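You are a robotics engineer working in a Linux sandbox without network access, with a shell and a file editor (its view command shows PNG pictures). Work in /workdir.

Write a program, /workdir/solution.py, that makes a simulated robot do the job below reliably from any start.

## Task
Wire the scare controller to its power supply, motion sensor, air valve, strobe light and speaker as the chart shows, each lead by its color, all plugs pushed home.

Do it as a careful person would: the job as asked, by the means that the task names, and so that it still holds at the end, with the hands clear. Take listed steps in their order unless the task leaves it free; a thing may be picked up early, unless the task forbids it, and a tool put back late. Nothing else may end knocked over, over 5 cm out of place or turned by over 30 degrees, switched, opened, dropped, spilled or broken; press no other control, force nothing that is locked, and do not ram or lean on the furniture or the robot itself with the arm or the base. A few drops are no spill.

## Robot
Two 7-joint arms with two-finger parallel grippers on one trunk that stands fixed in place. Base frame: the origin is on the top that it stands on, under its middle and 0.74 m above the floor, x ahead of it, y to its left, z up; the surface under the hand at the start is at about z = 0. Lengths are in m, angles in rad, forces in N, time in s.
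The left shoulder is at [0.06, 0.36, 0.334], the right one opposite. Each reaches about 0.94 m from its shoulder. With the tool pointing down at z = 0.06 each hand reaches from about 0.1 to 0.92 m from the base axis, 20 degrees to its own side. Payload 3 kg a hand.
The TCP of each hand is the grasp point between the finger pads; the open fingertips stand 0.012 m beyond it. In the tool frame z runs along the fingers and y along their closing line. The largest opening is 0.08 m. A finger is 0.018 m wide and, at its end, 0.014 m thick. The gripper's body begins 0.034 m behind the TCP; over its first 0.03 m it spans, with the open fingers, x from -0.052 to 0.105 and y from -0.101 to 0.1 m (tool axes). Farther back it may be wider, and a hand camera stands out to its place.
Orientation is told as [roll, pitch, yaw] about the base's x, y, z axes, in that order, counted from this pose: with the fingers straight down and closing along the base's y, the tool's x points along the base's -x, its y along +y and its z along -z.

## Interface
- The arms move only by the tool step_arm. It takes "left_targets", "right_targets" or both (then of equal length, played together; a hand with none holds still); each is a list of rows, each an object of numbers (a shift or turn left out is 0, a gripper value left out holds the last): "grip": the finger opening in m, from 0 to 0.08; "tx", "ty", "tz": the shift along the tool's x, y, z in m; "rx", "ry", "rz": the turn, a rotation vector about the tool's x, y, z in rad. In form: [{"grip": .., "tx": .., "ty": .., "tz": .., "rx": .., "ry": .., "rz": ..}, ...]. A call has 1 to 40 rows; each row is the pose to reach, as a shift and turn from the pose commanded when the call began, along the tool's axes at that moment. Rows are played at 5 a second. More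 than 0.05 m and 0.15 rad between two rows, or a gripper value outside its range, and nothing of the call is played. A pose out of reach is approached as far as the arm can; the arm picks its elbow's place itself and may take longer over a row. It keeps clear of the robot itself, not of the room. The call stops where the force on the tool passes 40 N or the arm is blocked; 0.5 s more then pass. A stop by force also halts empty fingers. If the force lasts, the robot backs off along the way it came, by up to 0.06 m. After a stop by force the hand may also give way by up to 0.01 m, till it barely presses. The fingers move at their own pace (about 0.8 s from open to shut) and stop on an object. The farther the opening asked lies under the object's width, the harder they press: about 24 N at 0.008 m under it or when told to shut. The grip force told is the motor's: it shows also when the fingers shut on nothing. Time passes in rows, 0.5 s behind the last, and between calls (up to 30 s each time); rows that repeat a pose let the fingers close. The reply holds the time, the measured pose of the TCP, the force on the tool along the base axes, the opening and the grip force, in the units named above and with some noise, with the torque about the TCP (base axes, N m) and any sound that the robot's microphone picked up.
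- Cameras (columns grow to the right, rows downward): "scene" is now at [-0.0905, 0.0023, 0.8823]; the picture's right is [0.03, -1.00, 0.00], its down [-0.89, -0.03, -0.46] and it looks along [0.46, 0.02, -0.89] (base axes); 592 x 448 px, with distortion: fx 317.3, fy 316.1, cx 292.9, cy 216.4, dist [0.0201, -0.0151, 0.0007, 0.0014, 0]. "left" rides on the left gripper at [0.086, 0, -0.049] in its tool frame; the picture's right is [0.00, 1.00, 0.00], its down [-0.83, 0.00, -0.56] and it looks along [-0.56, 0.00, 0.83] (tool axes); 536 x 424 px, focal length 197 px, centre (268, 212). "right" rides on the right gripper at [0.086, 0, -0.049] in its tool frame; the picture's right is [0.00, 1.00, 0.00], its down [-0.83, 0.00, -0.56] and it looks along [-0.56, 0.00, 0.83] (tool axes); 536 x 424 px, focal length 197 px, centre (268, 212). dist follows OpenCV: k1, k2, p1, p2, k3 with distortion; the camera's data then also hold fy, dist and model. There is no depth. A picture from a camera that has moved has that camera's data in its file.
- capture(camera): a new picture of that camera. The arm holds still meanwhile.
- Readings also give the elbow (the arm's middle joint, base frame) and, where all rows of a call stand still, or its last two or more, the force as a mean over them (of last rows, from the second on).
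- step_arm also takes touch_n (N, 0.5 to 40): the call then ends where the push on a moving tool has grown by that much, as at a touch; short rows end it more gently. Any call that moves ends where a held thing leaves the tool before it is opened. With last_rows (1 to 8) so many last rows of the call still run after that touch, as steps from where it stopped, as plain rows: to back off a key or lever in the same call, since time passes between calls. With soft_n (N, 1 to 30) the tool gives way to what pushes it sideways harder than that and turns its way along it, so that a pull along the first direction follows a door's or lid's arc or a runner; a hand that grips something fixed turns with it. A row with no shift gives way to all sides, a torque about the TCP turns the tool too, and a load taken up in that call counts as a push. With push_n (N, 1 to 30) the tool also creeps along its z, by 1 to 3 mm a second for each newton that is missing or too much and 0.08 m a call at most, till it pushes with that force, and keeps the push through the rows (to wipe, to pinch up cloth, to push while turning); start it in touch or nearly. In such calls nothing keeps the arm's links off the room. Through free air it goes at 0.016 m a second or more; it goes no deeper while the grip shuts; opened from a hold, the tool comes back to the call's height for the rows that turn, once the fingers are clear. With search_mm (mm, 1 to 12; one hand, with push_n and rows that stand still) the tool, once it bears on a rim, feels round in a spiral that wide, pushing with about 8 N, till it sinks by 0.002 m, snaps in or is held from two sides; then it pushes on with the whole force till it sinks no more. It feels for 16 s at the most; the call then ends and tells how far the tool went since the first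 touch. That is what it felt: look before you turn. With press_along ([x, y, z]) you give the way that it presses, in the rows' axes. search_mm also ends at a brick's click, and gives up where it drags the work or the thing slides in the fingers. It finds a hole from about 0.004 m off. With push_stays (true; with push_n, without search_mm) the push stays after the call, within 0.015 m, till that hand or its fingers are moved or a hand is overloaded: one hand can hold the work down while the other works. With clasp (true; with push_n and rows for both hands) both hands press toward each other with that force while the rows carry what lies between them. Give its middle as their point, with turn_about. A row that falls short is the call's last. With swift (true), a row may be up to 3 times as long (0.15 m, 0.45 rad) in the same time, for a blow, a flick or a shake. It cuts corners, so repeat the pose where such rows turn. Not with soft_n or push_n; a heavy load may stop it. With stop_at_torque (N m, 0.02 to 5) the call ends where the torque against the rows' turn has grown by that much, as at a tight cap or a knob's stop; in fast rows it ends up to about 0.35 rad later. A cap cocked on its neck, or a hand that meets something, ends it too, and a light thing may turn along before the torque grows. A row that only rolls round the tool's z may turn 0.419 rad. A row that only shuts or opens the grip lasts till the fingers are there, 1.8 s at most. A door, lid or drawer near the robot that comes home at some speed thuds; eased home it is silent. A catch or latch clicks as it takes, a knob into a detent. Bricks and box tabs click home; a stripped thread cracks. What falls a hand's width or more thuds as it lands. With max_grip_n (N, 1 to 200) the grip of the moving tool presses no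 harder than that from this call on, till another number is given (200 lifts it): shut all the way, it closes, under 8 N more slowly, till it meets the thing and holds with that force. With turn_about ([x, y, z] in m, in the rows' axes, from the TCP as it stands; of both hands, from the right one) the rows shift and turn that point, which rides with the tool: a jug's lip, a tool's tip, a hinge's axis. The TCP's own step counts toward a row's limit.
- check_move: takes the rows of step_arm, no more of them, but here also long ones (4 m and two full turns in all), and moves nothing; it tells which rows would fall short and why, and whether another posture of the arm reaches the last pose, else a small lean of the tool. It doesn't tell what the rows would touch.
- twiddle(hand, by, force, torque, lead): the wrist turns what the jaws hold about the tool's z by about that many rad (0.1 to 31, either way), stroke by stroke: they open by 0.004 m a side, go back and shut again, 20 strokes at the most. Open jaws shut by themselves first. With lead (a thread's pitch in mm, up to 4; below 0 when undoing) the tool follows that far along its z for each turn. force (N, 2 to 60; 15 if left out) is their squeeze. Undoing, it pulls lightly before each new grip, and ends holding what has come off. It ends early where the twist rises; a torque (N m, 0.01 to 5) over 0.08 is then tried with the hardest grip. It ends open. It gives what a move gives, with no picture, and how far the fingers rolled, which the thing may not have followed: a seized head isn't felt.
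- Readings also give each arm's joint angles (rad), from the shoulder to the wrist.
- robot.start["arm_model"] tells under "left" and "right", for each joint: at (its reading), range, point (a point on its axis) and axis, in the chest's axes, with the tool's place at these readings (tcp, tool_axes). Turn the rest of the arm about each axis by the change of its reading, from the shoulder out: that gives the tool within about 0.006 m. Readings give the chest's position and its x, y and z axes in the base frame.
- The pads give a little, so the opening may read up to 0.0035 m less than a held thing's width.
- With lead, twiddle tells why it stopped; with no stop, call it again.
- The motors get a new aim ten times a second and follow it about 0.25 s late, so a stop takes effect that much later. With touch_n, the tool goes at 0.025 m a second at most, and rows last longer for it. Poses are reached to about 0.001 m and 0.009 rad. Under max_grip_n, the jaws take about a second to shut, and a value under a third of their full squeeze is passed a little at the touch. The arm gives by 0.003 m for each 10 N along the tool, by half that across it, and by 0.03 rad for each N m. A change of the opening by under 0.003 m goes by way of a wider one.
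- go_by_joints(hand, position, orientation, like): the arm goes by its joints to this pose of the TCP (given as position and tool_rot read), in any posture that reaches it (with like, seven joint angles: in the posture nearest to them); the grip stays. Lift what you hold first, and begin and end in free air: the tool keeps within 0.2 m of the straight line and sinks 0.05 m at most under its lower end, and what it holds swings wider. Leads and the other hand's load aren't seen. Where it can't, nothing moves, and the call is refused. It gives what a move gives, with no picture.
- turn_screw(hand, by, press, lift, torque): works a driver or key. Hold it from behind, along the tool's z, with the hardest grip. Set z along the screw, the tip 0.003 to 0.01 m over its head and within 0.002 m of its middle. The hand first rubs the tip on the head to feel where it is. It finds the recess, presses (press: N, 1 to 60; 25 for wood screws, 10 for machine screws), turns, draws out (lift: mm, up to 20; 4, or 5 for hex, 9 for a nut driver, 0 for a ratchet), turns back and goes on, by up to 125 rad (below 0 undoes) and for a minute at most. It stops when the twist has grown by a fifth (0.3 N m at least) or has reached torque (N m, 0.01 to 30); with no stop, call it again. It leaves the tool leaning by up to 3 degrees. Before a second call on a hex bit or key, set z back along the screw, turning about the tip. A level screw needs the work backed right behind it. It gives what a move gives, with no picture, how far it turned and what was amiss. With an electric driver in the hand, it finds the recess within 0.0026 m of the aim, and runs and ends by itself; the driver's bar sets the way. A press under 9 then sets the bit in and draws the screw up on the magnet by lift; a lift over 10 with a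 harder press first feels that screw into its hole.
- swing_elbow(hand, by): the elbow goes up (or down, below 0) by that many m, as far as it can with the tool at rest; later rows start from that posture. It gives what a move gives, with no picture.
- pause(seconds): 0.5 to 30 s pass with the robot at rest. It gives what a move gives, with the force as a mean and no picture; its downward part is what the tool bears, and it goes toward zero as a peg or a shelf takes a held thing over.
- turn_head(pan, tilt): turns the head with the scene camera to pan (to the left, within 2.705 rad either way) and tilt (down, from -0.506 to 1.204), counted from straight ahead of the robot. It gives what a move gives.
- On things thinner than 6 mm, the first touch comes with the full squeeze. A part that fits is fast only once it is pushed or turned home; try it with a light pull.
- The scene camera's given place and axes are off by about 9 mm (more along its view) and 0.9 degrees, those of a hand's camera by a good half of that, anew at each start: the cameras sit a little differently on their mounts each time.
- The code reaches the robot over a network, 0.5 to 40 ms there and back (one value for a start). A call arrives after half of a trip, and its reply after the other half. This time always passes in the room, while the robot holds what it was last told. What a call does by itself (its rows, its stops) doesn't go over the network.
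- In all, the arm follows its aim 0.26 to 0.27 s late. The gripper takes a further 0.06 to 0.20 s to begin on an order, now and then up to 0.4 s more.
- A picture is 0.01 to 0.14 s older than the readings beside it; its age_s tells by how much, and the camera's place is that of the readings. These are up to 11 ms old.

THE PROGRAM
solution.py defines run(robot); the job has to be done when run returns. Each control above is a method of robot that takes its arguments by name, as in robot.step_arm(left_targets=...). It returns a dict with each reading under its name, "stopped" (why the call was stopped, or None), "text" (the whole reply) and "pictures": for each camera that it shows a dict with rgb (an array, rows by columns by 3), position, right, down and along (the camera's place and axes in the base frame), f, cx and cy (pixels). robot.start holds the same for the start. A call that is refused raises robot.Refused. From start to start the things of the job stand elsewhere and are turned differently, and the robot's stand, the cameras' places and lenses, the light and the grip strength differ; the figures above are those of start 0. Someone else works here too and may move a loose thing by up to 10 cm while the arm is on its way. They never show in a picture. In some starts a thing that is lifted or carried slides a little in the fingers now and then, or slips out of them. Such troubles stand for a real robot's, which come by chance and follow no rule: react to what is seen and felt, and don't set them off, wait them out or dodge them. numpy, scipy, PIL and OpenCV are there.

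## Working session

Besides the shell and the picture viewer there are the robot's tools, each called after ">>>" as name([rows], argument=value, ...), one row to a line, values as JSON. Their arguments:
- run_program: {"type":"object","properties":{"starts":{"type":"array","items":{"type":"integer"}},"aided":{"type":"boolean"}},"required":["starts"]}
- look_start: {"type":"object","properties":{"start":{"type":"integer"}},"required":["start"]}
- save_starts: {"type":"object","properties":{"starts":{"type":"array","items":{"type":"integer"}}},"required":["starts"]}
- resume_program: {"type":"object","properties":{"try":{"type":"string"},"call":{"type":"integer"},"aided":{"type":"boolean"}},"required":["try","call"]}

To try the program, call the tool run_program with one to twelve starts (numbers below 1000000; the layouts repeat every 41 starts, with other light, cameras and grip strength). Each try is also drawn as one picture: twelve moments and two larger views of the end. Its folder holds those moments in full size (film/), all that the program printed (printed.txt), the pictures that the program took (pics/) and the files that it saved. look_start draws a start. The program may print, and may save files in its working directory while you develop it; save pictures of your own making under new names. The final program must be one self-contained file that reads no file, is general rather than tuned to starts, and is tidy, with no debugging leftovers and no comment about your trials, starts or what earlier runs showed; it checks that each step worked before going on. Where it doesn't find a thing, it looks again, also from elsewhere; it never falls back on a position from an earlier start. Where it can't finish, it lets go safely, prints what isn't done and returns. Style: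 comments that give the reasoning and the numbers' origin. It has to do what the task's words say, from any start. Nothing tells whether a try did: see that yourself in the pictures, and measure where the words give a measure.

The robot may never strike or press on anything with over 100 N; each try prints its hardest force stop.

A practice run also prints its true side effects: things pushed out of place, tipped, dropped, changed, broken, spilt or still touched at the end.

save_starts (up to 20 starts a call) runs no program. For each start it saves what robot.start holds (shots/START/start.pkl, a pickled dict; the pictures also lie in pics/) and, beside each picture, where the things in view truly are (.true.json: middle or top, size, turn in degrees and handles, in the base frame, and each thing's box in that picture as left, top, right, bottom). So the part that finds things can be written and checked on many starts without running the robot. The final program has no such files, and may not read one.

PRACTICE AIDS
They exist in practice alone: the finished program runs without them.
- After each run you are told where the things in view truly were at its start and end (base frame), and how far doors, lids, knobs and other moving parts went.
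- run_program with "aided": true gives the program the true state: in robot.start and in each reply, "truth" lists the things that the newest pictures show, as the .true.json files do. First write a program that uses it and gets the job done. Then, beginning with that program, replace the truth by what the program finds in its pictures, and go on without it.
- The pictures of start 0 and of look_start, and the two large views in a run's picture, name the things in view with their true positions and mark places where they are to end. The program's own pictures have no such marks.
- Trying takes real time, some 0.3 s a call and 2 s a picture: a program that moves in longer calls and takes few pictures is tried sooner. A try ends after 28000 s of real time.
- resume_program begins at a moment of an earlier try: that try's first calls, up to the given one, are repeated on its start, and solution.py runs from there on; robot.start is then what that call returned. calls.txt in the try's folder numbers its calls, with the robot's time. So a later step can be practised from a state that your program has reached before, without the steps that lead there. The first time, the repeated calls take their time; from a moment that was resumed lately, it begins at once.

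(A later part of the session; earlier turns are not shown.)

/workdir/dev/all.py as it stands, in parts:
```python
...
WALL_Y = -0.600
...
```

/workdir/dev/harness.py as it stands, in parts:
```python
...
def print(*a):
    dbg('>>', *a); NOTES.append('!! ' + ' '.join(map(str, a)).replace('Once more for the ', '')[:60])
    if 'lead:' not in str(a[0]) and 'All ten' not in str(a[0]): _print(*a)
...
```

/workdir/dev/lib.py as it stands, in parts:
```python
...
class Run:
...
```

```bash
cd /workdir/dev; cat p3_leads.py p4_bench.py; cat lib.py t29.py t19.py
```

```text
# ---------------------------------------------------------------- seeing the leads
# Hues are (log red/green, log blue/green), which light and shade leave alone.
HUES = {"yellow": (0.21, -1.30), "red": (1.03, -0.11), "green": (-0.66, -0.52),
        "blue": (-0.39, 0.56), "black": (0.02, 0.0)}
BENCH_HUE = np.array([0.10, -0.26], np.float32)


def hues(rgb):
    red, green, blue = np.log(np.moveaxis(rgb.astype(np.float32) + 4, -1, 0))
    return np.stack([red - green, blue - green], axis=-1)


def ramp(values, low, high):
    return np.clip((values - low) / (high - low), 0, 1)


def colour_shares(rgb):
    """For each lead colour, a picture of how much each pixel belongs to it (0 to 1)."""
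    hue = hues(cv2.GaussianBlur(rgb.astype(np.float32), (0, 0), 0.6))
    bench = np.linalg.norm(hue - BENCH_HUE, axis=2) < 0.12
    bench_hue = np.median(hue[bench], axis=0) if bench.sum() > 5000 else BENCH_HUE
    hue -= bench_hue
    strength = np.linalg.norm(hue, axis=2) + 1e-6
    shares = {}
    for colour, pure in HUES.items():
        pure = np.float32(pure) - bench_hue
        along = hue @ pure / np.linalg.norm(pure)
        if colour != "black":
            likeness = 0.91 if colour == "yellow" else 0.80  # orange lies close to yellow
            shares[colour] = (ramp(along / np.linalg.norm(pure), 0.17, 0.70)
                              * ramp(along / strength, likeness, likeness + 0.05))
            continue
        # Black is dark and grey: shadows keep the bench's hue, and stains are lighter.  A
        # far black cable is too thin to show its hue, so any thin dark line counts as well.
        grey = rgb.astype(np.float32).mean(axis=2) + 1
        lit = cv2.blur(grey * bench, (91, 91)) + 0.02 * np.percentile(grey, 70)
        lit /= cv2.blur(bench.astype(np.float32), (91, 91)) + 0.02
        patch = ramp(along, 0.04, 0.15) * ramp(grey / lit, 0.85, 0.62)
        line = ramp(grey / cv2.morphologyEx(grey, cv2.MORPH_CLOSE, np.ones((7, 7))), 0.85, 0.65)
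        tint = np.linalg.norm(hue - pure / 2, axis=2)
        coloured = cv2.dilate(ramp(tint, 0.28, 0.40), np.ones((5, 5)))
        # A glossy black plug mirrors the orange controller: the very dark may be tinted more.
        deep = ramp(grey / lit, 0.5, 0.38) * ramp(tint, 0.65, 0.5)
        shares[colour] = np.maximum(np.maximum(patch, line) * (1 - coloured), deep)
    return shares


def read_chart(view, board):
    """{colour: (left socket, right socket)} as the chart shows it, or None.

    The chart draws the devices side by side as they stand on the board, the controller in
    orange, with a plug of the lead's colour under every socket.
    """
    rgb = view.rgb
    mask = is_orange(rgb).astype(np.uint8)
    real = view.project(board.to_base(box_corners(CONTROLLER)))
    cv2.fillConvexPoly(mask, cv2.convexHull(np.int32(real)), 0)
    mask = cv2.morphologyEx(mask, cv2.MORPH_CLOSE, np.ones((7, 7)))
    mask = cv2.morphologyEx(mask, cv2.MORPH_OPEN, np.ones((15, 15)))
    outlines = cv2.findContours(mask, cv2.RETR_EXTERNAL, cv2.CHAIN_APPROX_SIMPLE)[0]
    if not outlines:
        return None
    # The hand's camera hangs upside down: the box's lower edge has the lowest row numbers,
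    # and its left end the higher column.
    corners = cv2.boxPoints(cv2.minAreaRect(max(outlines, key=cv2.contourArea)))
    corners = corners[np.argsort(corners[:, 1])]
    right, left = corners[:2][np.argsort(corners[:2, 0])]
    down = corners[:2].mean(axis=0) - corners[2:].mean(axis=0)
    steps = np.arange(-1.3, 2.7, 0.004)                      # in widths of the orange box
    for below in (0.14, 0.2, 0.28, 0.36):                    # in its heights
        line = (left + below * down + steps[:, None] * (right - left)).astype(np.float32)
        strip = cv2.remap(rgb, line[None, :, 0], line[None, :, 1], cv2.INTER_LINEAR,
                          borderMode=cv2.BORDER_REPLICATE)[0].astype(np.float32)
        ink = strip.min(axis=1) < 0.6 * np.median(strip.min(axis=1))
        runs = [run for run, in ndimage.find_objects(ndimage.label(ink)[0])
                if 3 < run.stop - run.start < 40]
        seen = [hues(np.median(strip[run], axis=0)) for run in runs]
        colours = [min(HUES, key=lambda c: np.linalg.norm(hue - HUES[c])) for hue in seen]
        on_controller = [i for i, run in enumerate(runs) if 0 < steps[run].mean() < 1]
        if sorted(colours) == sorted(2 * list(HUES)) and on_controller == [2, 3, 4, 5, 6]:
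            return {c: tuple(i for i in range(10) if colours[i] == c) for c in HUES}
    return None


def prism(rings, squareness):
    """Points round the plug's axis; rings are (place along the axis, half width)."""
    angle = np.linspace(0, 2 * np.pi, 16, endpoint=False)
    reach = (np.abs(np.cos(angle)) ** squareness + np.abs(np.sin(angle)) ** squareness)
    unit = np.stack([np.cos(angle), np.sin(angle)], axis=1) / reach[:, None] ** (1 / squareness)
    return np.array([[x, *(half * point)] for x, half in rings for point in unit])


# A plug's own frame: origin in the middle of its body, x toward the pin.
PLUG_HALF_LENGTH, PLUG_HALF_WIDTH = 0.015, 0.007
PLUG_BODY = prism([(0.015, 0.0064), (0.013, 0.007), (-0.008, 0.007), (-0.015, 0.0055)], 3.8)
PLUG_SLEEVE = prism([(-0.015, 0.0042), (-0.026, 0.0022)], 2.0)
LYING_CABLE = prism([(-0.022, 0.0035), (-0.045, 0.008)], 2.0)    # wherever it may bend to
HELD_CABLE = prism([(-0.022, 0.003), (-0.040, 0.003)], 2.0)      # seen end on, it hides more


class Plug:
    def __init__(self, colour, centre, axes):
        self.colour, self.centre, self.axes = colour, np.asarray(centre, float), axes
        self.match = 0.0                 # how well its outline fits the pictures, up to 1
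        self.covered = 0.0               # the share of its body that other leads hide

    @property
    def yaw(self):
        return np.arctan2(self.axes[1, 0], self.axes[0, 0])

    def place(self, points):
        return self.centre + np.asarray(points, float) @ self.axes.T

    def changed(self, change):
        """Shifted and turned by these six numbers, in its own frame."""
        turn = Rotation.from_rotvec(change[3:]).as_matrix()
        return Plug(self.colour, self.place(change[:3]), self.axes @ turn)


def depth_inside(corners, pixels):
    """How many pixels each of these lies inside the corners' convex outline."""
    outline = corners[cv2.convexHull(corners.astype(np.float32), returnPoints=False)[:, 0]]
    edges = np.roll(outline, -1, axis=0) - outline
    inward = edges[:, ::-1] * [-1, 1] / (np.linalg.norm(edges, axis=1, keepdims=True) + 1e-9)
    return (pixels @ inward.T - (outline * inward).sum(axis=1)).min(axis=1)


def plug_depth(view, plug, pixels):
    return np.maximum(*(depth_inside(view.project(plug.place(part)), pixels)
                        for part in (PLUG_BODY, PLUG_SLEEVE)))


def pixels_round(view, plug, reach, held):
    """The pixels within reach of the plug, with their shares of its own and of other colours."""
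    corners = view.project(plug.place(np.vstack([PLUG_BODY, PLUG_SLEEVE])))
    low = np.maximum(corners.min(axis=0) - reach, 0).astype(int)
    high = np.minimum(corners.max(axis=0) + reach + 1, view.rgb.shape[1::-1]).astype(int)
    pixels = np.mgrid[low[0]:max(high[0], low[0]), low[1]:max(high[1], low[1])].reshape(2, -1).T
    pixels = pixels[plug_depth(view, plug, pixels) > -reach]
    # The cable has the plug's colour, and would draw the outline along itself.
    cable = view.project(plug.place(HELD_CABLE if held else LYING_CABLE))
    pixels = pixels[depth_inside(cable, pixels) < -1.0]
    at = pixels[:, 1], pixels[:, 0]
    own = view.shares[plug.colour][at]
    others = [share[at] for colour, share in view.shares.items() if colour != plug.colour]
    # A held plug's top is seen at a flat angle, and there it mirrors the bench.
    return pixels, ramp(own, 0.1, 0.4) if held else own, np.max(others, axis=0)


def fit_plug(views, guess, spread, held=False):
    """The plug near the guess whose outline fits its colour in the views best.

    spread tells how far each of the six numbers of Plug.changed is expected to be off.  A
    seventh number is fitted along: blur makes a colour spill over its edge by some 0.4 pixel.
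    """
    spread = np.r_[spread, 0.4]
    free = spread > 0
    change = np.zeros(7)

    def misses(values, patches, blur):
        change[free] = values * spread[free]
        plug, spill = guess.changed(change[:6]), 0.15 + change[6]
        parts = [weight * (np.tanh((plug_depth(view, plug, pixels) + spill) / blur) / 2 + 0.5 - own)
                 for view, pixels, own, weight in patches]
        return np.concatenate(parts + [1.2 * values])

    values = np.zeros(free.sum())
    for reach, blur in ((12, 3.0), (5, 1.4), (3, 0.9)):      # first coarsely, then at the edge
        patches = []
        for view in views:
            pixels, own, other = pixels_round(view, guess.changed(change[:6]), reach, held)
            weight = 1 - ramp(other - own, 0.2, 0.6)         # other leads may hide it
            patches.append((view, pixels, own, weight * view.trusted(pixels, guess.colour)))
        values = least_squares(misses, values, args=(patches, blur), ftol=1e-3, max_nfev=12).x
        change[free] = values * spread[free]
    plug = guess.changed(change[:6])
    matches = []
    for view in views:
        pixels, own, other = pixels_round(view, plug, 3, held)
        inside = plug_depth(view, plug, pixels) > 0
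        weight = view.trusted(pixels, plug.colour) * (other - own < 0.4)
        matches.append(weight @ (own * inside) / (weight @ np.maximum(own, inside) + 9))
        core = depth_inside(view.project(plug.place(PLUG_BODY)), pixels) > 1.5
        plug.covered = max(plug.covered, (core & (other - own > 0.5)).sum() / (core.sum() + 1))
    plug.match = min(matches)
    # A plug goes in at any roll about its pin, so the roll is not kept.
    plug.axes = plug.changed([0, 0, 0, -np.arctan2(plug.axes[2, 1], plug.axes[2, 2]), 0, 0]).axes
    return plug


# ---------------------------------------------------------------- the bench from above
CELL = 0.002
GRID = patch_of(np.arange(-0.42, -0.012, CELL), np.arange(WALL_Y, 0.46, CELL), 0.006)
LYING = (0.004, 0.004, 0.001, 0.0, 0.03, 0.3)    # spread of a lying plug about a first guess


def lengths_along(line):
    return np.r_[0.0, np.cumsum(np.linalg.norm(np.diff(line, axis=0), axis=1))]


def shows_seated(views, board, socket, colour):
    """Whether a plug's rear end shows in front of this socket.  The rest of it is seen against
    the device, whose glossy face takes on any colour."""
    rear = patch_of(np.linspace(-0.037, -0.028, 4), np.linspace(-0.003, 0.003, 4), 0.001)
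    view = min(views, key=lambda view: view.slant(board.socket(socket)))
    return view.sample(view.shares[colour], board.to_base(SOCKETS[socket] + rear)).mean() > 0.52


class Bench:
    """What the overhead views show: a map for each colour, and the loose plugs."""

    def __init__(self, views, board):
        self.views, self.board = views, board
        points = board.to_base(GRID)
        # Each cell is taken from the view that looks at it most steeply: the leads that are
        # plugged in arch through the air, and from aside they seem to lie elsewhere.
        slants = [view.slant(points)
                  + 9 * (view.sample(1.0 - np.float32(view.dark | view.blind), points) < 1)
                  for view in views]
        self.choice = np.argmin(slants, axis=0)
        self.seen = np.min(slants, axis=0) < 9
        self.seen &= ~((GRID[..., 1] > 0.372) & (GRID[..., 0] > -0.235))     # the stand
        self.seen &= np.linalg.norm(points[..., :2], axis=2) > 0.09          # the mast
        for side in (1, -1):
            self.seen &= np.linalg.norm(points[..., :2] - shoulder(side)[:2], axis=2) > 0.085
        self.maps = {colour: self.seen * np.choose(self.choice, [
            view.sample(view.shares[colour], points) for view in views]) for colour in HUES}
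        self.plugs = {colour: self.find_plugs(colour) for colour in HUES}

    def cell(self, points):
        index = np.round((self.board.from_base(points) - GRID[0, 0]) / CELL).astype(int)
        return tuple(np.clip(index[..., k], 0, GRID.shape[k] - 1) for k in (0, 1))

    def view_of(self, point):
        return self.views[self.choice[self.cell(point)]]

    def find_plugs(self, colour):
        """The two best plug-shaped patches of this colour."""
        own = self.maps[colour].astype(np.float32)
        others = np.max([m for c, m in self.maps.items() if c != colour], axis=0)
        filled = np.maximum(own, 0.5 * others).astype(np.float32)    # a lead may lie over it
        x, y = np.mgrid[-9:10, -9:10] * CELL
        angles = np.arange(0, np.pi, np.pi / 12)
        scores = []
        for angle in angles:
            along, across = (x * np.cos(a) + y * np.sin(a) for a in (angle, angle + np.pi / 2))
            body = np.float32((abs(along) < 0.0125) & (abs(across) < 0.0055))
            scores.append(np.minimum(cv2.filter2D(filled, -1, body / body.sum()),
                                     cv2.filter2D(own, -1, 1.3 * body / body.sum())))
        score = np.max(scores, axis=0)
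        plugs = []
        for _ in range(7):
            at = np.unravel_index(score.argmax(), score.shape)
            if score[at] < 0.6:
                break
            centre = self.board.to_base([*GRID[at][:2], PLUG_HALF_WIDTH])
            yaw = self.board.yaw + angles[np.argmax([s[at] for s in scores])]
            # The sleeve and the cable behind it tell the plug's rear from its front.
            both = [fit_plug([self.view_of(centre)], Plug(colour, centre, turn_z(way)), LYING)
                    for way in (yaw, yaw + np.pi)]
            plug = max(both, key=lambda p: p.match + 0.4 * self.tail(p))
            if plug.match > 0.6:
                plugs.append(plug)
            for spot in (centre, *plug.place([[0.008, 0, 0], [-0.008, 0, 0], [-0.022, 0, 0]])):
                distance = np.linalg.norm((GRID - self.board.from_base(spot))[..., :2], axis=2)
                score[distance < 0.011] = 0
        plugs.sort(key=lambda p: -p.match)
        return [plug for i, plug in enumerate(plugs) if all(
            np.linalg.norm(plug.centre - better.centre) > 0.013 for better in plugs[:i])][:2]

    def tail(self, plug):
        """How much of its cable (0 to 1) shows behind the plug, beyond the length of a pin."""
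        fan = [[[-0.022, 0.0, 0.0] - radius * heading(angle) for angle in np.linspace(-0.8, 0.8, 25)]
               for radius in np.arange(0.008, 0.036, 0.002)]
        return self.cables(plug.place(fan), [plug.colour]).max(axis=1).mean()

    def cables(self, points, colours):
        """How much (0 to 1) of a lead with one of these colours lies at each of the points."""
        at = self.cell(points)
        shares = [self.maps[colour][at] for colour in colours]
        return ramp(np.max(shares + [np.zeros(at[0].shape)], axis=0), 0.1, 0.4)

    def crossings(self, plug, course, colours):
        """How far behind the plug's middle leads of these colours pass over it or its cable."""
        line = np.vstack([plug.place([[0.023, 0.0, 0.0], [-0.023, 0.0, 0.0]]), course[2:]])
        behind = np.arange(-0.023, 0.048, 0.001)
        line = np.stack([np.interp(behind + 0.023, lengths_along(line), v) for v in line.T], axis=1)
        aside = np.cross(np.gradient(line, axis=0) / 0.001, [0.0, 0.0, 1.0])
        strip = line[:, None] + aside[:, None] * np.c_[[-0.005, -0.0015, 0.0, 0.0015, 0.005]]
        view = self.view_of(plug.centre)
        hidden = view.sample(view.shares[plug.colour], strip)[:, 1:4].max(axis=1) < 0.4
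        over = np.zeros(len(line), bool)
        for colour in colours:
            other = view.sample(view.shares[colour], strip) > 0.4
            nearby = ndimage.maximum_filter1d(other, 21, axis=0)     # it goes on at both sides
            over |= hidden & other[:, 2] & nearby[:, 0] & nearby[:, 4]
        return behind[over]

    def trace(self, colour, start, end=None):
        """The cable's course from start to end; without an end, as far as it shows."""
        own = self.maps[colour]
        others = np.max([m for c, m in self.maps.items() if c != colour], axis=0)
        # The cheapest way follows the colour, ducks under other leads and avoids bare bench.
        cost = np.minimum(1 + 24 * ramp(own, 0.3, 0.05), 5 + 20 * ramp(others, 0.3, 0.05))
        cost[~self.seen] = 8
        index = np.arange(cost.size).reshape(cost.shape)
        pairs = [(index[:-1], index[1:], 1.0), (index[:, :-1], index[:, 1:], 1.0),
                 (index[:-1, :-1], index[1:, 1:], 1.41), (index[:-1, 1:], index[1:, :-1], 1.41)]
        first, second = (np.concatenate([pair[k].ravel() for pair in pairs]) for k in (0, 1))
        length = np.concatenate([np.full(pair[0].size, pair[2]) for pair in pairs])
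        graph = sparse.csr_matrix((length * (cost.flat[first] + cost.flat[second]) / 2,
                                   (first, second)), shape=(cost.size, cost.size))
        effort, before = dijkstra(graph, False, index[self.cell(start)], return_predecessors=True)
        if end is None:
            node = np.argmax(effort * (own.ravel() > 0.3) * (effort < 0.9 / CELL))
        else:
            node = index[self.cell(end)]
        course = []
        while node >= 0:
            course.append(GRID.reshape(-1, 3)[node])
            node = before[node]
        return self.board.to_base(ndimage.uniform_filter1d(course[::-1], 5, axis=0, mode="nearest"))
# offline access to a logged run
from logs import *
import re,sys
dbg=note=lambda *a:None
truth_near=lambda p:''
exec(''.join(open(f'/workdir/dev/{f}').read() for f in ('p1_geom.py','p2_board.py','p3_leads.py','p4_bench.py','p5_hand.py','p6_plan.py','p7_job.py')))
WIRING={'black':(0,3),'yellow':(1,2),'green':(4,9),'blue':(5,8),'red':(6,7)}
COL={s:c for c,ss in WIRING.items() for s in ss}
class Run:
    def __init__(s,name):
        s.name=name; s.L=load_log(name); s.txt=open(f'/workdir/runs/{name}/log.txt').read().split('\n')
        sights=[]
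        num=lambda t:np.array(t.split(),float)
        s.mount={}; cam='left'
        for l in s.txt:
            m=re.search(r'picture (\d+) (\w+)',l)
            if m: cam=m.group(2)
            if l.startswith('sockets'):
                g=re.findall(r'\[([^\]]*)\]',l); o=num(g[1]); s.mount[cam]=num(g[2])/1000
                s.board=Board(o[0],o[1],float(l.split(']')[2].split()[0]))
        class R:
            start=s.L[0]
            def capture(r,camera): return {'pictures':{camera:r.pic}}
        s.robot=R(); s.job=Job(s.robot); s.job.board=s.board; s.job.wiring=WIRING
        for h in s.job.hands: h.mount=s.mount[h.name]
    def view(s,i):
        e=s.L[i]; s.job.reading=e['reading']; s.robot.pic=e['picture']; h=s.job.hands[e['camera']=='right']; s.job.hand=h
        return h.look()
    def plugs(s,i,c=None): return [t for t in s.L[i]['truth'] or [] if t['name'].endswith('plug') and (c is None or t['name'].startswith(c))]
    def gaps(s,i):
        out={}
        for t in s.plugs(i):
            c=t['name'].split()[0]
            for k in WIRING[c]:
                d=s.board.socket(k)-t['centre']
                if abs(d[1])<0.007 and abs(d[2])<0.007 and d[0]<0.03: out[k]=0.436+0.002*(c in('yellow','green'))-t['centre'][0]
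        return out
    def surveys(s):
        return [i for i,e in enumerate(s.L) if i and 'picture' in e and e['picture']['along'][2]<-0.99 and e['picture']['position'][2]>0.28]
from lib import *
import time, lib
lib.dbg=lambda *a: print('   ',*a) if a[0]=='option' else None
for r in sys.argv[2:]:
    R=Run(r); S=R.surveys(); job=R.job
    for h in job.hands: h.elbow_room=job.board.from_base(shoulder(h.side))[1] > WALL_Y + 0.25
    job.ways={s:ways_to_socket(job.board,s,job.hands) for s in range(10)}
    for n in eval(sys.argv[1]):
        i,j=S[2*n:2*n+2]
        G={**R.gaps(i),**R.gaps(j)}; job.filled=set(G)
        V=[R.view(i),R.view(j)]
        t=time.time(); b=Bench(V,job.board); t1=time.time()
        st=job.choose(b); print(r,n,sorted(G),'t %.1f %.1f'%(t1-t,time.time()-t1), st and (st.plug.colour,st.socket,st.grasp.kind,st.grasp.hand.name,st.place is None))
        ends={s:p for c in HUES for p,s in job.loose_ends(b,c)}; o=Outlook(job,b,ends); f=o.now; seq=[]
        while len(f)<len(o.now|set(ends)):
            s=min((s for s in ends if s not in f),key=lambda s:o.risk(s,f)+o.to_go(f|{s})); seq.append((s,round(float(o.risk(s,f)),1))); f=f|{s}
        print('   order',seq)
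from lib import *
r=Run(sys.argv[1]); S=r.surveys(); print(S)
ims=[]
for a,b in list(zip(S[::2],S[1::2])):
    vs=[r.view(a),r.view(b)]
    pts=r.board.to_base(GRID)
    sl=np.array([np.linalg.norm(pts-v.position,axis=2) for v in vs]).argmin(0)
    im=np.where(sl[...,None]==0,vs[0].sample(vs[0].rgb,pts),vs[1].sample(vs[1].rgb,pts))
    ims.append(im[::-1,::-1][:160,30:500])
sheet(ims,3)
```

```bash
cd /workdir/runs; for r in 017_start5 017_start24; do n=$(grep -n "other arm" $r/log.txt | head -1 | cut -d: -f1); sed -n "$((n-8)),$((n+2))p" $r/log.txt | cut -c1-330; echo; done; grep -c "can't make" 01[67]_*/log.txt; grep -h "other arm" 01[267]_*/log.txt | cut -c1-70 | awk '{$1="";$3="";print}' | sort | uniq -c | sort -rn | head
```

```text
aim 2 [ 0.4175 -0.2382  0.0084] [-89.3143  -0.6605] m0.91 c0.00 ERR [ 0.2 -0.5  1.4] tilt 90/91 yaw 179.0
    #61 l t=99.9 [0.4104, -0.2392, 0.0386] [0.0, -0.403, 0.01] F [0.1, -0.1, -0.1] w 0.04    
    #62 l t=102.5 [0.4121, -0.2388, 0.0212] [0.0, -0.403, 0.012] F [0.5, -0.1, 2.1] w 0.0399 {'touch_n': 3.0}   
    #63 l t=103.4 [0.4115, -0.2386, 0.0211] [0.002, -0.4, 0.01] F [-1.2, 0.5, 3.2] w 0.0292    
    #64 l t=113.4 [0.2846, -0.3576, 0.076] [-0.002, -0.396, 0.3] F [0.6, 0.1, 0.1] w 0.0291 {'touch_n': 4.0}   
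    #65 l t=114.9 [0.2859, -0.3565, 0.0339] [-0.001, -0.403, 0.302] F [0.6, -0.2, 0.2] w 0.0291    
    #66 l t=117.1 [0.2845, -0.356, 0.0227] [0.002, -0.396, 0.299] F [0.7, 0.2, -1.3] w 0.0291 {'touch_n': 4.0}   
    #67 l t=118.6 [0.2844, -0.3561, 0.0228] [0.002, -0.396, 0.299] F [-0.1, -0.8, -0.3] w 0.0399    
    #68 l t=119.7 [0.2852, -0.3566, 0.0841] [0.0, -0.396, 0.299] F [0.5, -0.8, -0.4] w 0.0399   left hand out of reach, approached as far as the arm can: row 3 (row 3: the arm would meet the other arm; short by 0.028 m and 0.0 rad) 
    #69 l t=120.5 [0.2849, -0.3566, 0.0837] [0.002, -0.396, 0.299] F [-0.2, 1.2, 0.4] w 0.0399   left hand out of reach, approached as far as the arm can: row 1 (row 1: the arm would meet the other arm; short by 0.035 m and 0.0 rad) 
>> Looking again: a pose is out of reach

aim 2 [ 0.424  -0.3301  0.0076] [-86.9333  -1.1724] m0.84 c0.00 ERR [0.1 0.  0.6] tilt 90/91 yaw 2.0
    #69 l t=105.4 [0.4183, -0.3304, 0.0392] [0.002, -0.398, 0.047] F [0.4, -0.1, 0.7] w 0.0401    
    #70 l t=107.9 [0.4186, -0.3315, 0.0218] [0.002, -0.398, 0.056] F [0.0, 0.0, 1.3] w 0.04 {'touch_n': 3.0} stopped in row 10 (left hand): the force on the tool changed by as much as was asked; the commanded pose now l  
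    #71 l t=108.8 [0.4186, -0.3315, 0.0222] [0.003, -0.398, 0.054] F [-0.2, 0.2, 1.5] w 0.029    
    #72 l t=116.4 [0.2998, -0.3536, 0.0746] [0.0, -0.401, 0.021] F [-0.4, 0.6, -0.1] w 0.029 {'touch_n': 4.0}   
    #73 l t=117.5 [0.2993, -0.3558, 0.0346] [0.0, -0.4, 0.014] F [0.0, 0.3, -0.3] w 0.029    
    #74 l t=119.6 [0.2996, -0.3566, 0.0223] [0.0, -0.4, 0.014] F [-0.6, -0.5, -0.7] w 0.029 {'touch_n': 4.0}   
    #75 l t=121.1 [0.2996, -0.3566, 0.0223] [0.0, -0.4, 0.014] F [-0.2, -0.3, -0.5] w 0.0397    
    #76 l t=124.0 [0.3004, -0.3566, 0.1733] [-0.001, -0.401, 0.012] F [0.6, -0.6, 0.4] w 0.0397   left hand out of reach, approached as far as the arm can: row 5 (row 5: the arm would meet the other arm; short by 0.01 m and 0.0 rad) 
    #77 l t=124.7 [0.3006, -0.3566, 0.1733] [0.0, -0.403, 0.012] F [-0.7, 0.2, 0.7] w 0.0397   left hand out of reach, approached as far as the arm can: row 1 (row 1: the arm would meet the other arm; short by 0.024 m and 0.0 rad) 
>> Looking again: a pose is out of reach

016_start0/log.txt:0
016_start20/log.txt:0
016_start3/log.txt:0
016_start5/log.txt:0
017_start0/log.txt:2
017_start20/log.txt:0
017_start24/log.txt:0
017_start3/log.txt:1
017_start5/log.txt:0
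017_start57/log.txt:1
     14  l  [0.2851, -0.3567, 0.0859] [0.002, -0.396, 0.299] F [
      5  l  [0.3007, -0.3566, 0.1732] [0.0, -0.403, 0.012] F [0.
      4  l  [0.3006, -0.3566, 0.1732] [0.0, -0.403, 0.012] F [0.
      4  l  [0.3006, -0.3566, 0.1732] [0.0, -0.403, 0.012] F [-0
      1  l  [0.3007, -0.3566, 0.1732] [0.0, -0.403, 0.012] F [-0
      1  l  [0.3006, -0.3566, 0.1733] [0.0, -0.403, 0.012] F [-0
      1  l  [0.3006, -0.3566, 0.1732] [0.0, -0.403, 0.012] F [1.
      1  l  [0.3004, -0.3566, 0.1733] [-0.001, -0.401, 0.012] F
      1  l  [0.2852, -0.3566, 0.0841] [0.0, -0.396, 0.299] F [0.
      1  l  [0.2851, -0.3567, 0.0861] [0.0, -0.396, 0.299] F [0.
```

```bash
cd /workdir/dev; cat > t31.py <<'E'
from lib import *
for r in sys.argv[1:]:
    R=Run(r)
    rows=[(e['reading']['right_elbow'][1],i,e['reading']['right_elbow'],e['reading']['right_position'],e['reading']['right_tool_rot']) for i,e in enumerate(R.L) if i and 'reading' in e]
    rows.sort(key=lambda t:t[0])
    print(r,'wall',R.board.origin[1]+WALL_Y)
    for t in rows[:3]: print('  ',t[1:])
E
python3 t31.py 017_start57 017_start0 017_start3 017_start20 016_start0 016_start3 016_start5 016_start20; cat logs.py | head -30; ls ../runs/017_start57
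```

```text
017_start57 wall -0.6548999999999999
   (123, [0.134, -0.3761, 0.6502], [0.3527, -0.4372, 0.1393], [0.003, 0.592, 0.002])
   (138, [0.1399, -0.3717, 0.6508], [0.3416, -0.4276, 0.1061], [0.0, 0.499, 0.0])
   (82, [0.0365, -0.3663, 0.6589], [0.4999, -0.3294, 0.5488], [-0.002, 0.005, -0.002])
017_start0 wall -0.5549
   (44, [0.0327, -0.3643, 0.6585], [0.5, -0.33, 0.5498], [0.0, -0.002, -0.002])
   (28, [0.0322, -0.3626, 0.6621], [0.5002, -0.33, 0.5496], [0.0, 0.0, 0.0])
   (29, [0.0322, -0.3626, 0.6621], [0.5002, -0.3297, 0.5495], [0.0, 0.0, 0.0])
017_start3 wall -0.5549
   (90, [0.0336, -0.3653, 0.6585], [0.5007, -0.3293, 0.5501], [0.003, 0.002, 0.0])
   (101, [0.0352, -0.3645, 0.6622], [0.5008, -0.3296, 0.5495], [0.002, 0.002, -0.002])
   (102, [0.0352, -0.3645, 0.6622], [0.501, -0.3292, 0.5495], [0.002, 0.002, 0.0])
017_start20 wall -0.505
   (1, [0.0319, -0.3632, 0.6615], [0.5003, -0.33, 0.5502], [0.0, 0.002, -0.002])
   (2, [0.0319, -0.3632, 0.6615], [0.5002, -0.3301, 0.5503], [0.0, 0.002, -0.002])
   (3, [0.0319, -0.3632, 0.6615], [0.5002, -0.33, 0.5503], [0.0, 0.002, 0.0])
016_start0 wall -0.5549
   (14, [0.0339, -0.3643, 0.6596], [0.5001, -0.3301, 0.55], [0.0, 0.002, 0.002])
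   (15, [0.0339, -0.3643, 0.6596], [0.5001, -0.3301, 0.5499], [0.0, 0.002, 0.002])
   (55, [0.0322, -0.3639, 0.6572], [0.5008, -0.3295, 0.5494], [0.0, 0.002, 0.002])
016_start3 wall -0.5550999999999999
   (45, [0.0348, -0.3664, 0.6587], [0.4999, -0.3297, 0.5497], [0.002, 0.002, 0.0])
   (46, [0.0348, -0.3664, 0.6587], [0.4997, -0.3297, 0.5497], [0.002, 0.002, 0.0])
   (47, [0.0348, -0.3664, 0.6587], [0.4998, -0.3293, 0.5497], [0.002, 0.002, 0.0])
016_start5 wall -0.5552
   (72, [0.1733, -0.3751, 0.6426], [0.404, -0.407, 0.1387], [0.002, 0.592, 0.004])
   (60, [0.1668, -0.364, 0.641], [0.3946, -0.39, 0.137], [0.004, 0.595, 0.0])
   (14, [0.033, -0.3634, 0.6621], [0.5004, -0.3302, 0.55], [0.0, 0.002, 0.0])
016_start20 wall -0.5047999999999999
   (174, [0.0289, -0.3637, 0.6615], [0.4997, -0.3299, 0.5495], [0.002, 0.002, 0.003])
   (175, [0.0289, -0.3637, 0.6615], [0.4998, -0.3298, 0.5495], [0.002, 0.002, 0.003])
   (1, [0.0319, -0.3632, 0.6615], [0.5003, -0.33, 0.5502], [0.0, 0.002, -0.002])
import pickle,cv2,numpy as np
np.set_printoptions(suppress=True,precision=4,linewidth=200)
def load_log(run):
    L=pickle.load(open(f'/workdir/runs/{run}/log.pkl','rb'))
    for e in L:
        if e[0]=='capture': e[2]['picture']['rgb']=cv2.imdecode(e[2]['picture']['rgb'],1)
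    return [e[2] for e in L]
def sheet(ims,cols=3,name='a',scale=1):
    ims=[cv2.resize(i,None,fx=scale,fy=scale,interpolation=cv2.INTER_CUBIC if scale>1 else cv2.INTER_AREA) if scale!=1 else i for i in ims]
    ims=[np.dstack([i]*3) if i.ndim==2 else i for i in ims]
    h=max(i.shape[0] for i in ims); w=max(i.shape[1] for i in ims)
    ims=[cv2.copyMakeBorder(np.ascontiguousarray(i),0,h-i.shape[0],0,w-i.shape[1],cv2.BORDER_CONSTANT) for i in ims]
    while len(ims)%cols: ims.append(ims[0]*0)
    cv2.imwrite(f'/workdir/tmp/{name}.png',np.vstack([np.hstack(ims[i:i+cols]) for i in range(0,len(ims),cols)])[:,:,::-1])
calls.txt
film
film.png
log.pkl
log.txt
pics
printed.txt
solution.py
```

```bash
cd /workdir/runs; grep -E "#[0-9]+ r t=" 017_start57/log.txt | awk '{print}' | cut -c1-130 | python3 -c "
import sys,re
for l in sys.stdin:
    m=re.findall(r'\[([^\]]*)\]',l)
    p=[float(x) for x in m[0].split(',')]; r=[float(x) for x in m[1].split(',')]
    if abs(r[2])>1.2 or (p[0]<0.33): print(l.rstrip()[:110])
" | head -40; grep -n "refused\|can't make" 017_start57/log.txt
```

```text
    #79 r t=148.0 [0.3347, 0.1733, 0.1078] [-0.002, -0.258, 1.754] F [-0.1, -0.4, 0.0] w 0.0286
    #81 r t=149.4 [0.3318, 0.1656, 0.0514] [0.005, -0.262, 1.752] F [-0.5, 0.3, -0.2] w 0.0286
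    #83 r t=150.3 [0.3329, 0.1714, 0.0341] [-0.004, -0.264, 1.738] F [-0.4, -0.2, 0.2] w 0.0286
    #84 r t=152.6 [0.3298, 0.1702, 0.0199] [0.0, -0.255, 1.737] F [0.4, -0.4, -0.5] w 0.0286 {'touch_n': 3.0}
    #85 r t=153.6 [0.3298, 0.1703, 0.0199] [0.0, -0.255, 1.738] F [-0.1, 0.2, -0.4] w 0.013
    #123 r t=243.6 [0.279, 0.1012, 0.1409] [0.007, 0.593, 0.005] F [0.1, 0.6, -0.4] w 0.0801
    #126 r t=252.9 [0.2277, 0.0937, 0.1076] [-0.005, -0.257, 1.632] F [0.9, -0.4, -0.2] w 0.028
    #128 r t=254.3 [0.2321, 0.0946, 0.0505] [0.004, -0.26, 1.639] F [0.8, 0.2, -0.4] w 0.028
    #130 r t=255.2 [0.2333, 0.0942, 0.0348] [0.004, -0.26, 1.63] F [-0.2, 0.0, -0.3] w 0.028
    #131 r t=257.5 [0.2318, 0.0983, 0.0213] [-0.005, -0.256, 1.625] F [-0.1, 0.5, -0.1] w 0.028 {'touch_n': 3.
    #132 r t=258.6 [0.232, 0.0982, 0.0212] [-0.005, -0.256, 1.625] F [-1.0, 0.0, 0.4] w 0.013
    #148 r t=301.5 [0.24, 0.0088, 0.1398] [0.002, 0.595, -0.002] F [-0.6, -0.6, -0.3] w 0.0799
    #151 r t=310.2 [0.1916, 0.0089, 0.1048] [0.002, -0.175, 2.03] F [-0.1, -0.3, -0.2] w 0.0283
    #153 r t=311.6 [0.1948, 0.0048, 0.047] [-0.005, -0.168, 2.04] F [0.0, -0.3, -0.1] w 0.0283
    #155 r t=312.5 [0.1926, 0.0081, 0.0335] [0.005, -0.168, 2.033] F [0.5, 0.3, 0.6] w 0.0283
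    #156 r t=315.1 [0.1932, 0.0082, 0.0164] [-0.002, -0.173, 2.037] F [0.6, -0.4, 0.6] w 0.0283 {'touch_n': 3.
    #157 r t=316.0 [0.1932, 0.0082, 0.0163] [-0.002, -0.173, 2.037] F [0.3, 0.5, -0.9] w 0.0134
    #201 r t=414.3 [0.2643, 0.3039, 0.1417] [0.004, 0.595, 0.009] F [-0.2, 0.0, -0.3] w 0.08
    #204 r t=422.1 [0.2412, 0.2581, 0.1021] [-0.002, 0.0, 1.931] F [1.0, -0.3, 0.0] w 0.0147
    #206 r t=423.5 [0.2423, 0.2549, 0.0439] [-0.002, 0.0, 1.931] F [-0.7, -0.3, -0.6] w 0.0147
    #208 r t=424.3 [0.2415, 0.2589, 0.0302] [0.0, 0.002, 1.937] F [-0.1, -0.3, 0.4] w 0.0147
    #209 r t=426.6 [0.243, 0.2587, 0.0123] [0.002, 0.002, 1.93] F [0.3, 0.8, 0.1] w 0.0147 {'touch_n': 3.0} st
    #210 r t=427.6 [0.243, 0.2587, 0.0123] [0.002, 0.002, 1.93] F [0.0, -0.4, 0.5] w 0.0027
    #211 r t=430.6 [0.2642, 0.2203, 0.0299] [0.007, -0.004, 1.956] F [0.3, -0.2, -1.1] w 0.0026 {'touch_n': 4.
    #212 r t=431.4 [0.2644, 0.2192, 0.0269] [-0.007, -0.005, 1.965] F [0.5, 0.0, -0.4] w 0.0026
    #213 r t=433.5 [0.2667, 0.219, 0.013] [0.0, 0.002, 1.956] F [-0.3, 0.9, -0.2] w 0.0026 {'touch_n': 4.0}
    #214 r t=434.5 [0.2667, 0.219, 0.013] [0.0, 0.002, 1.956] F [-0.5, -0.2, -0.1] w 0.0146
    #215 r t=436.2 [0.2671, 0.2179, 0.2207] [0.0, 0.004, 1.958] F [0.3, -0.1, -0.2] w 0.0146
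    #428 r t=868.3 [0.2845, 0.2633, 0.1388] [0.006, 0.592, 0.003] F [-0.3, -0.2, -0.6] w 0.0798
    #431 r t=875.1 [0.2377, 0.2663, 0.1067] [0.005, -0.351, 2.241] F [0.3, 0.7, -0.5] w 0.0283
    #433 r t=876.5 [0.2416, 0.2641, 0.0481] [-0.002, -0.344, 2.234] F [0.2, -0.4, -0.7] w 0.0283
    #435 r t=877.6 [0.239, 0.2604, 0.0338] [0.004, -0.351, 2.232] F [-1.1, 0.3, 0.1] w 0.0283
    #436 r t=880.1 [0.2394, 0.2597, 0.0181] [-0.002, -0.354, 2.239] F [-0.1, -0.4, 0.5] w 0.0283 {'touch_n': 3
    #437 r t=881.3 [0.2394, 0.2597, 0.0181] [-0.002, -0.354, 2.239] F [-0.3, 0.1, 0.0] w 0.0133
    #448 r t=945.8 [0.2396, 0.2568, 0.0397] [-0.005, -0.349, 2.243] F [-0.2, 0.1, 0.1] w 0.0135 {'touch_n': 12
    #449 r t=947.0 [0.2386, 0.2569, 0.0383] [-0.005, -0.349, 2.243] F [0.4, -0.5, 1.2] w 0.0135 {'touch_n': 4.
    #450 r t=948.1 [0.2386, 0.2569, 0.0383] [-0.005, -0.349, 2.243] F [1.0, -0.2, 0.4] w 0.021
    #451 r t=949.9 [0.2388, 0.2598, 0.2178] [-0.004, -0.356, 2.239] F [0.1, -0.2, -0.7] w 0.021
    #457 r t=963.2 [0.2893, 0.2216, 0.1411] [-0.005, 0.593, -0.003] F [0.0, -0.7, 0.0] w 0.0799
    #460 r t=967.8 [0.2476, 0.2323, 0.107] [0.003, -0.262, 0.255] F [0.2, 0.1, -0.2] w 0.0275
841:>> Once more for the green lead: the arm can't make that move
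```

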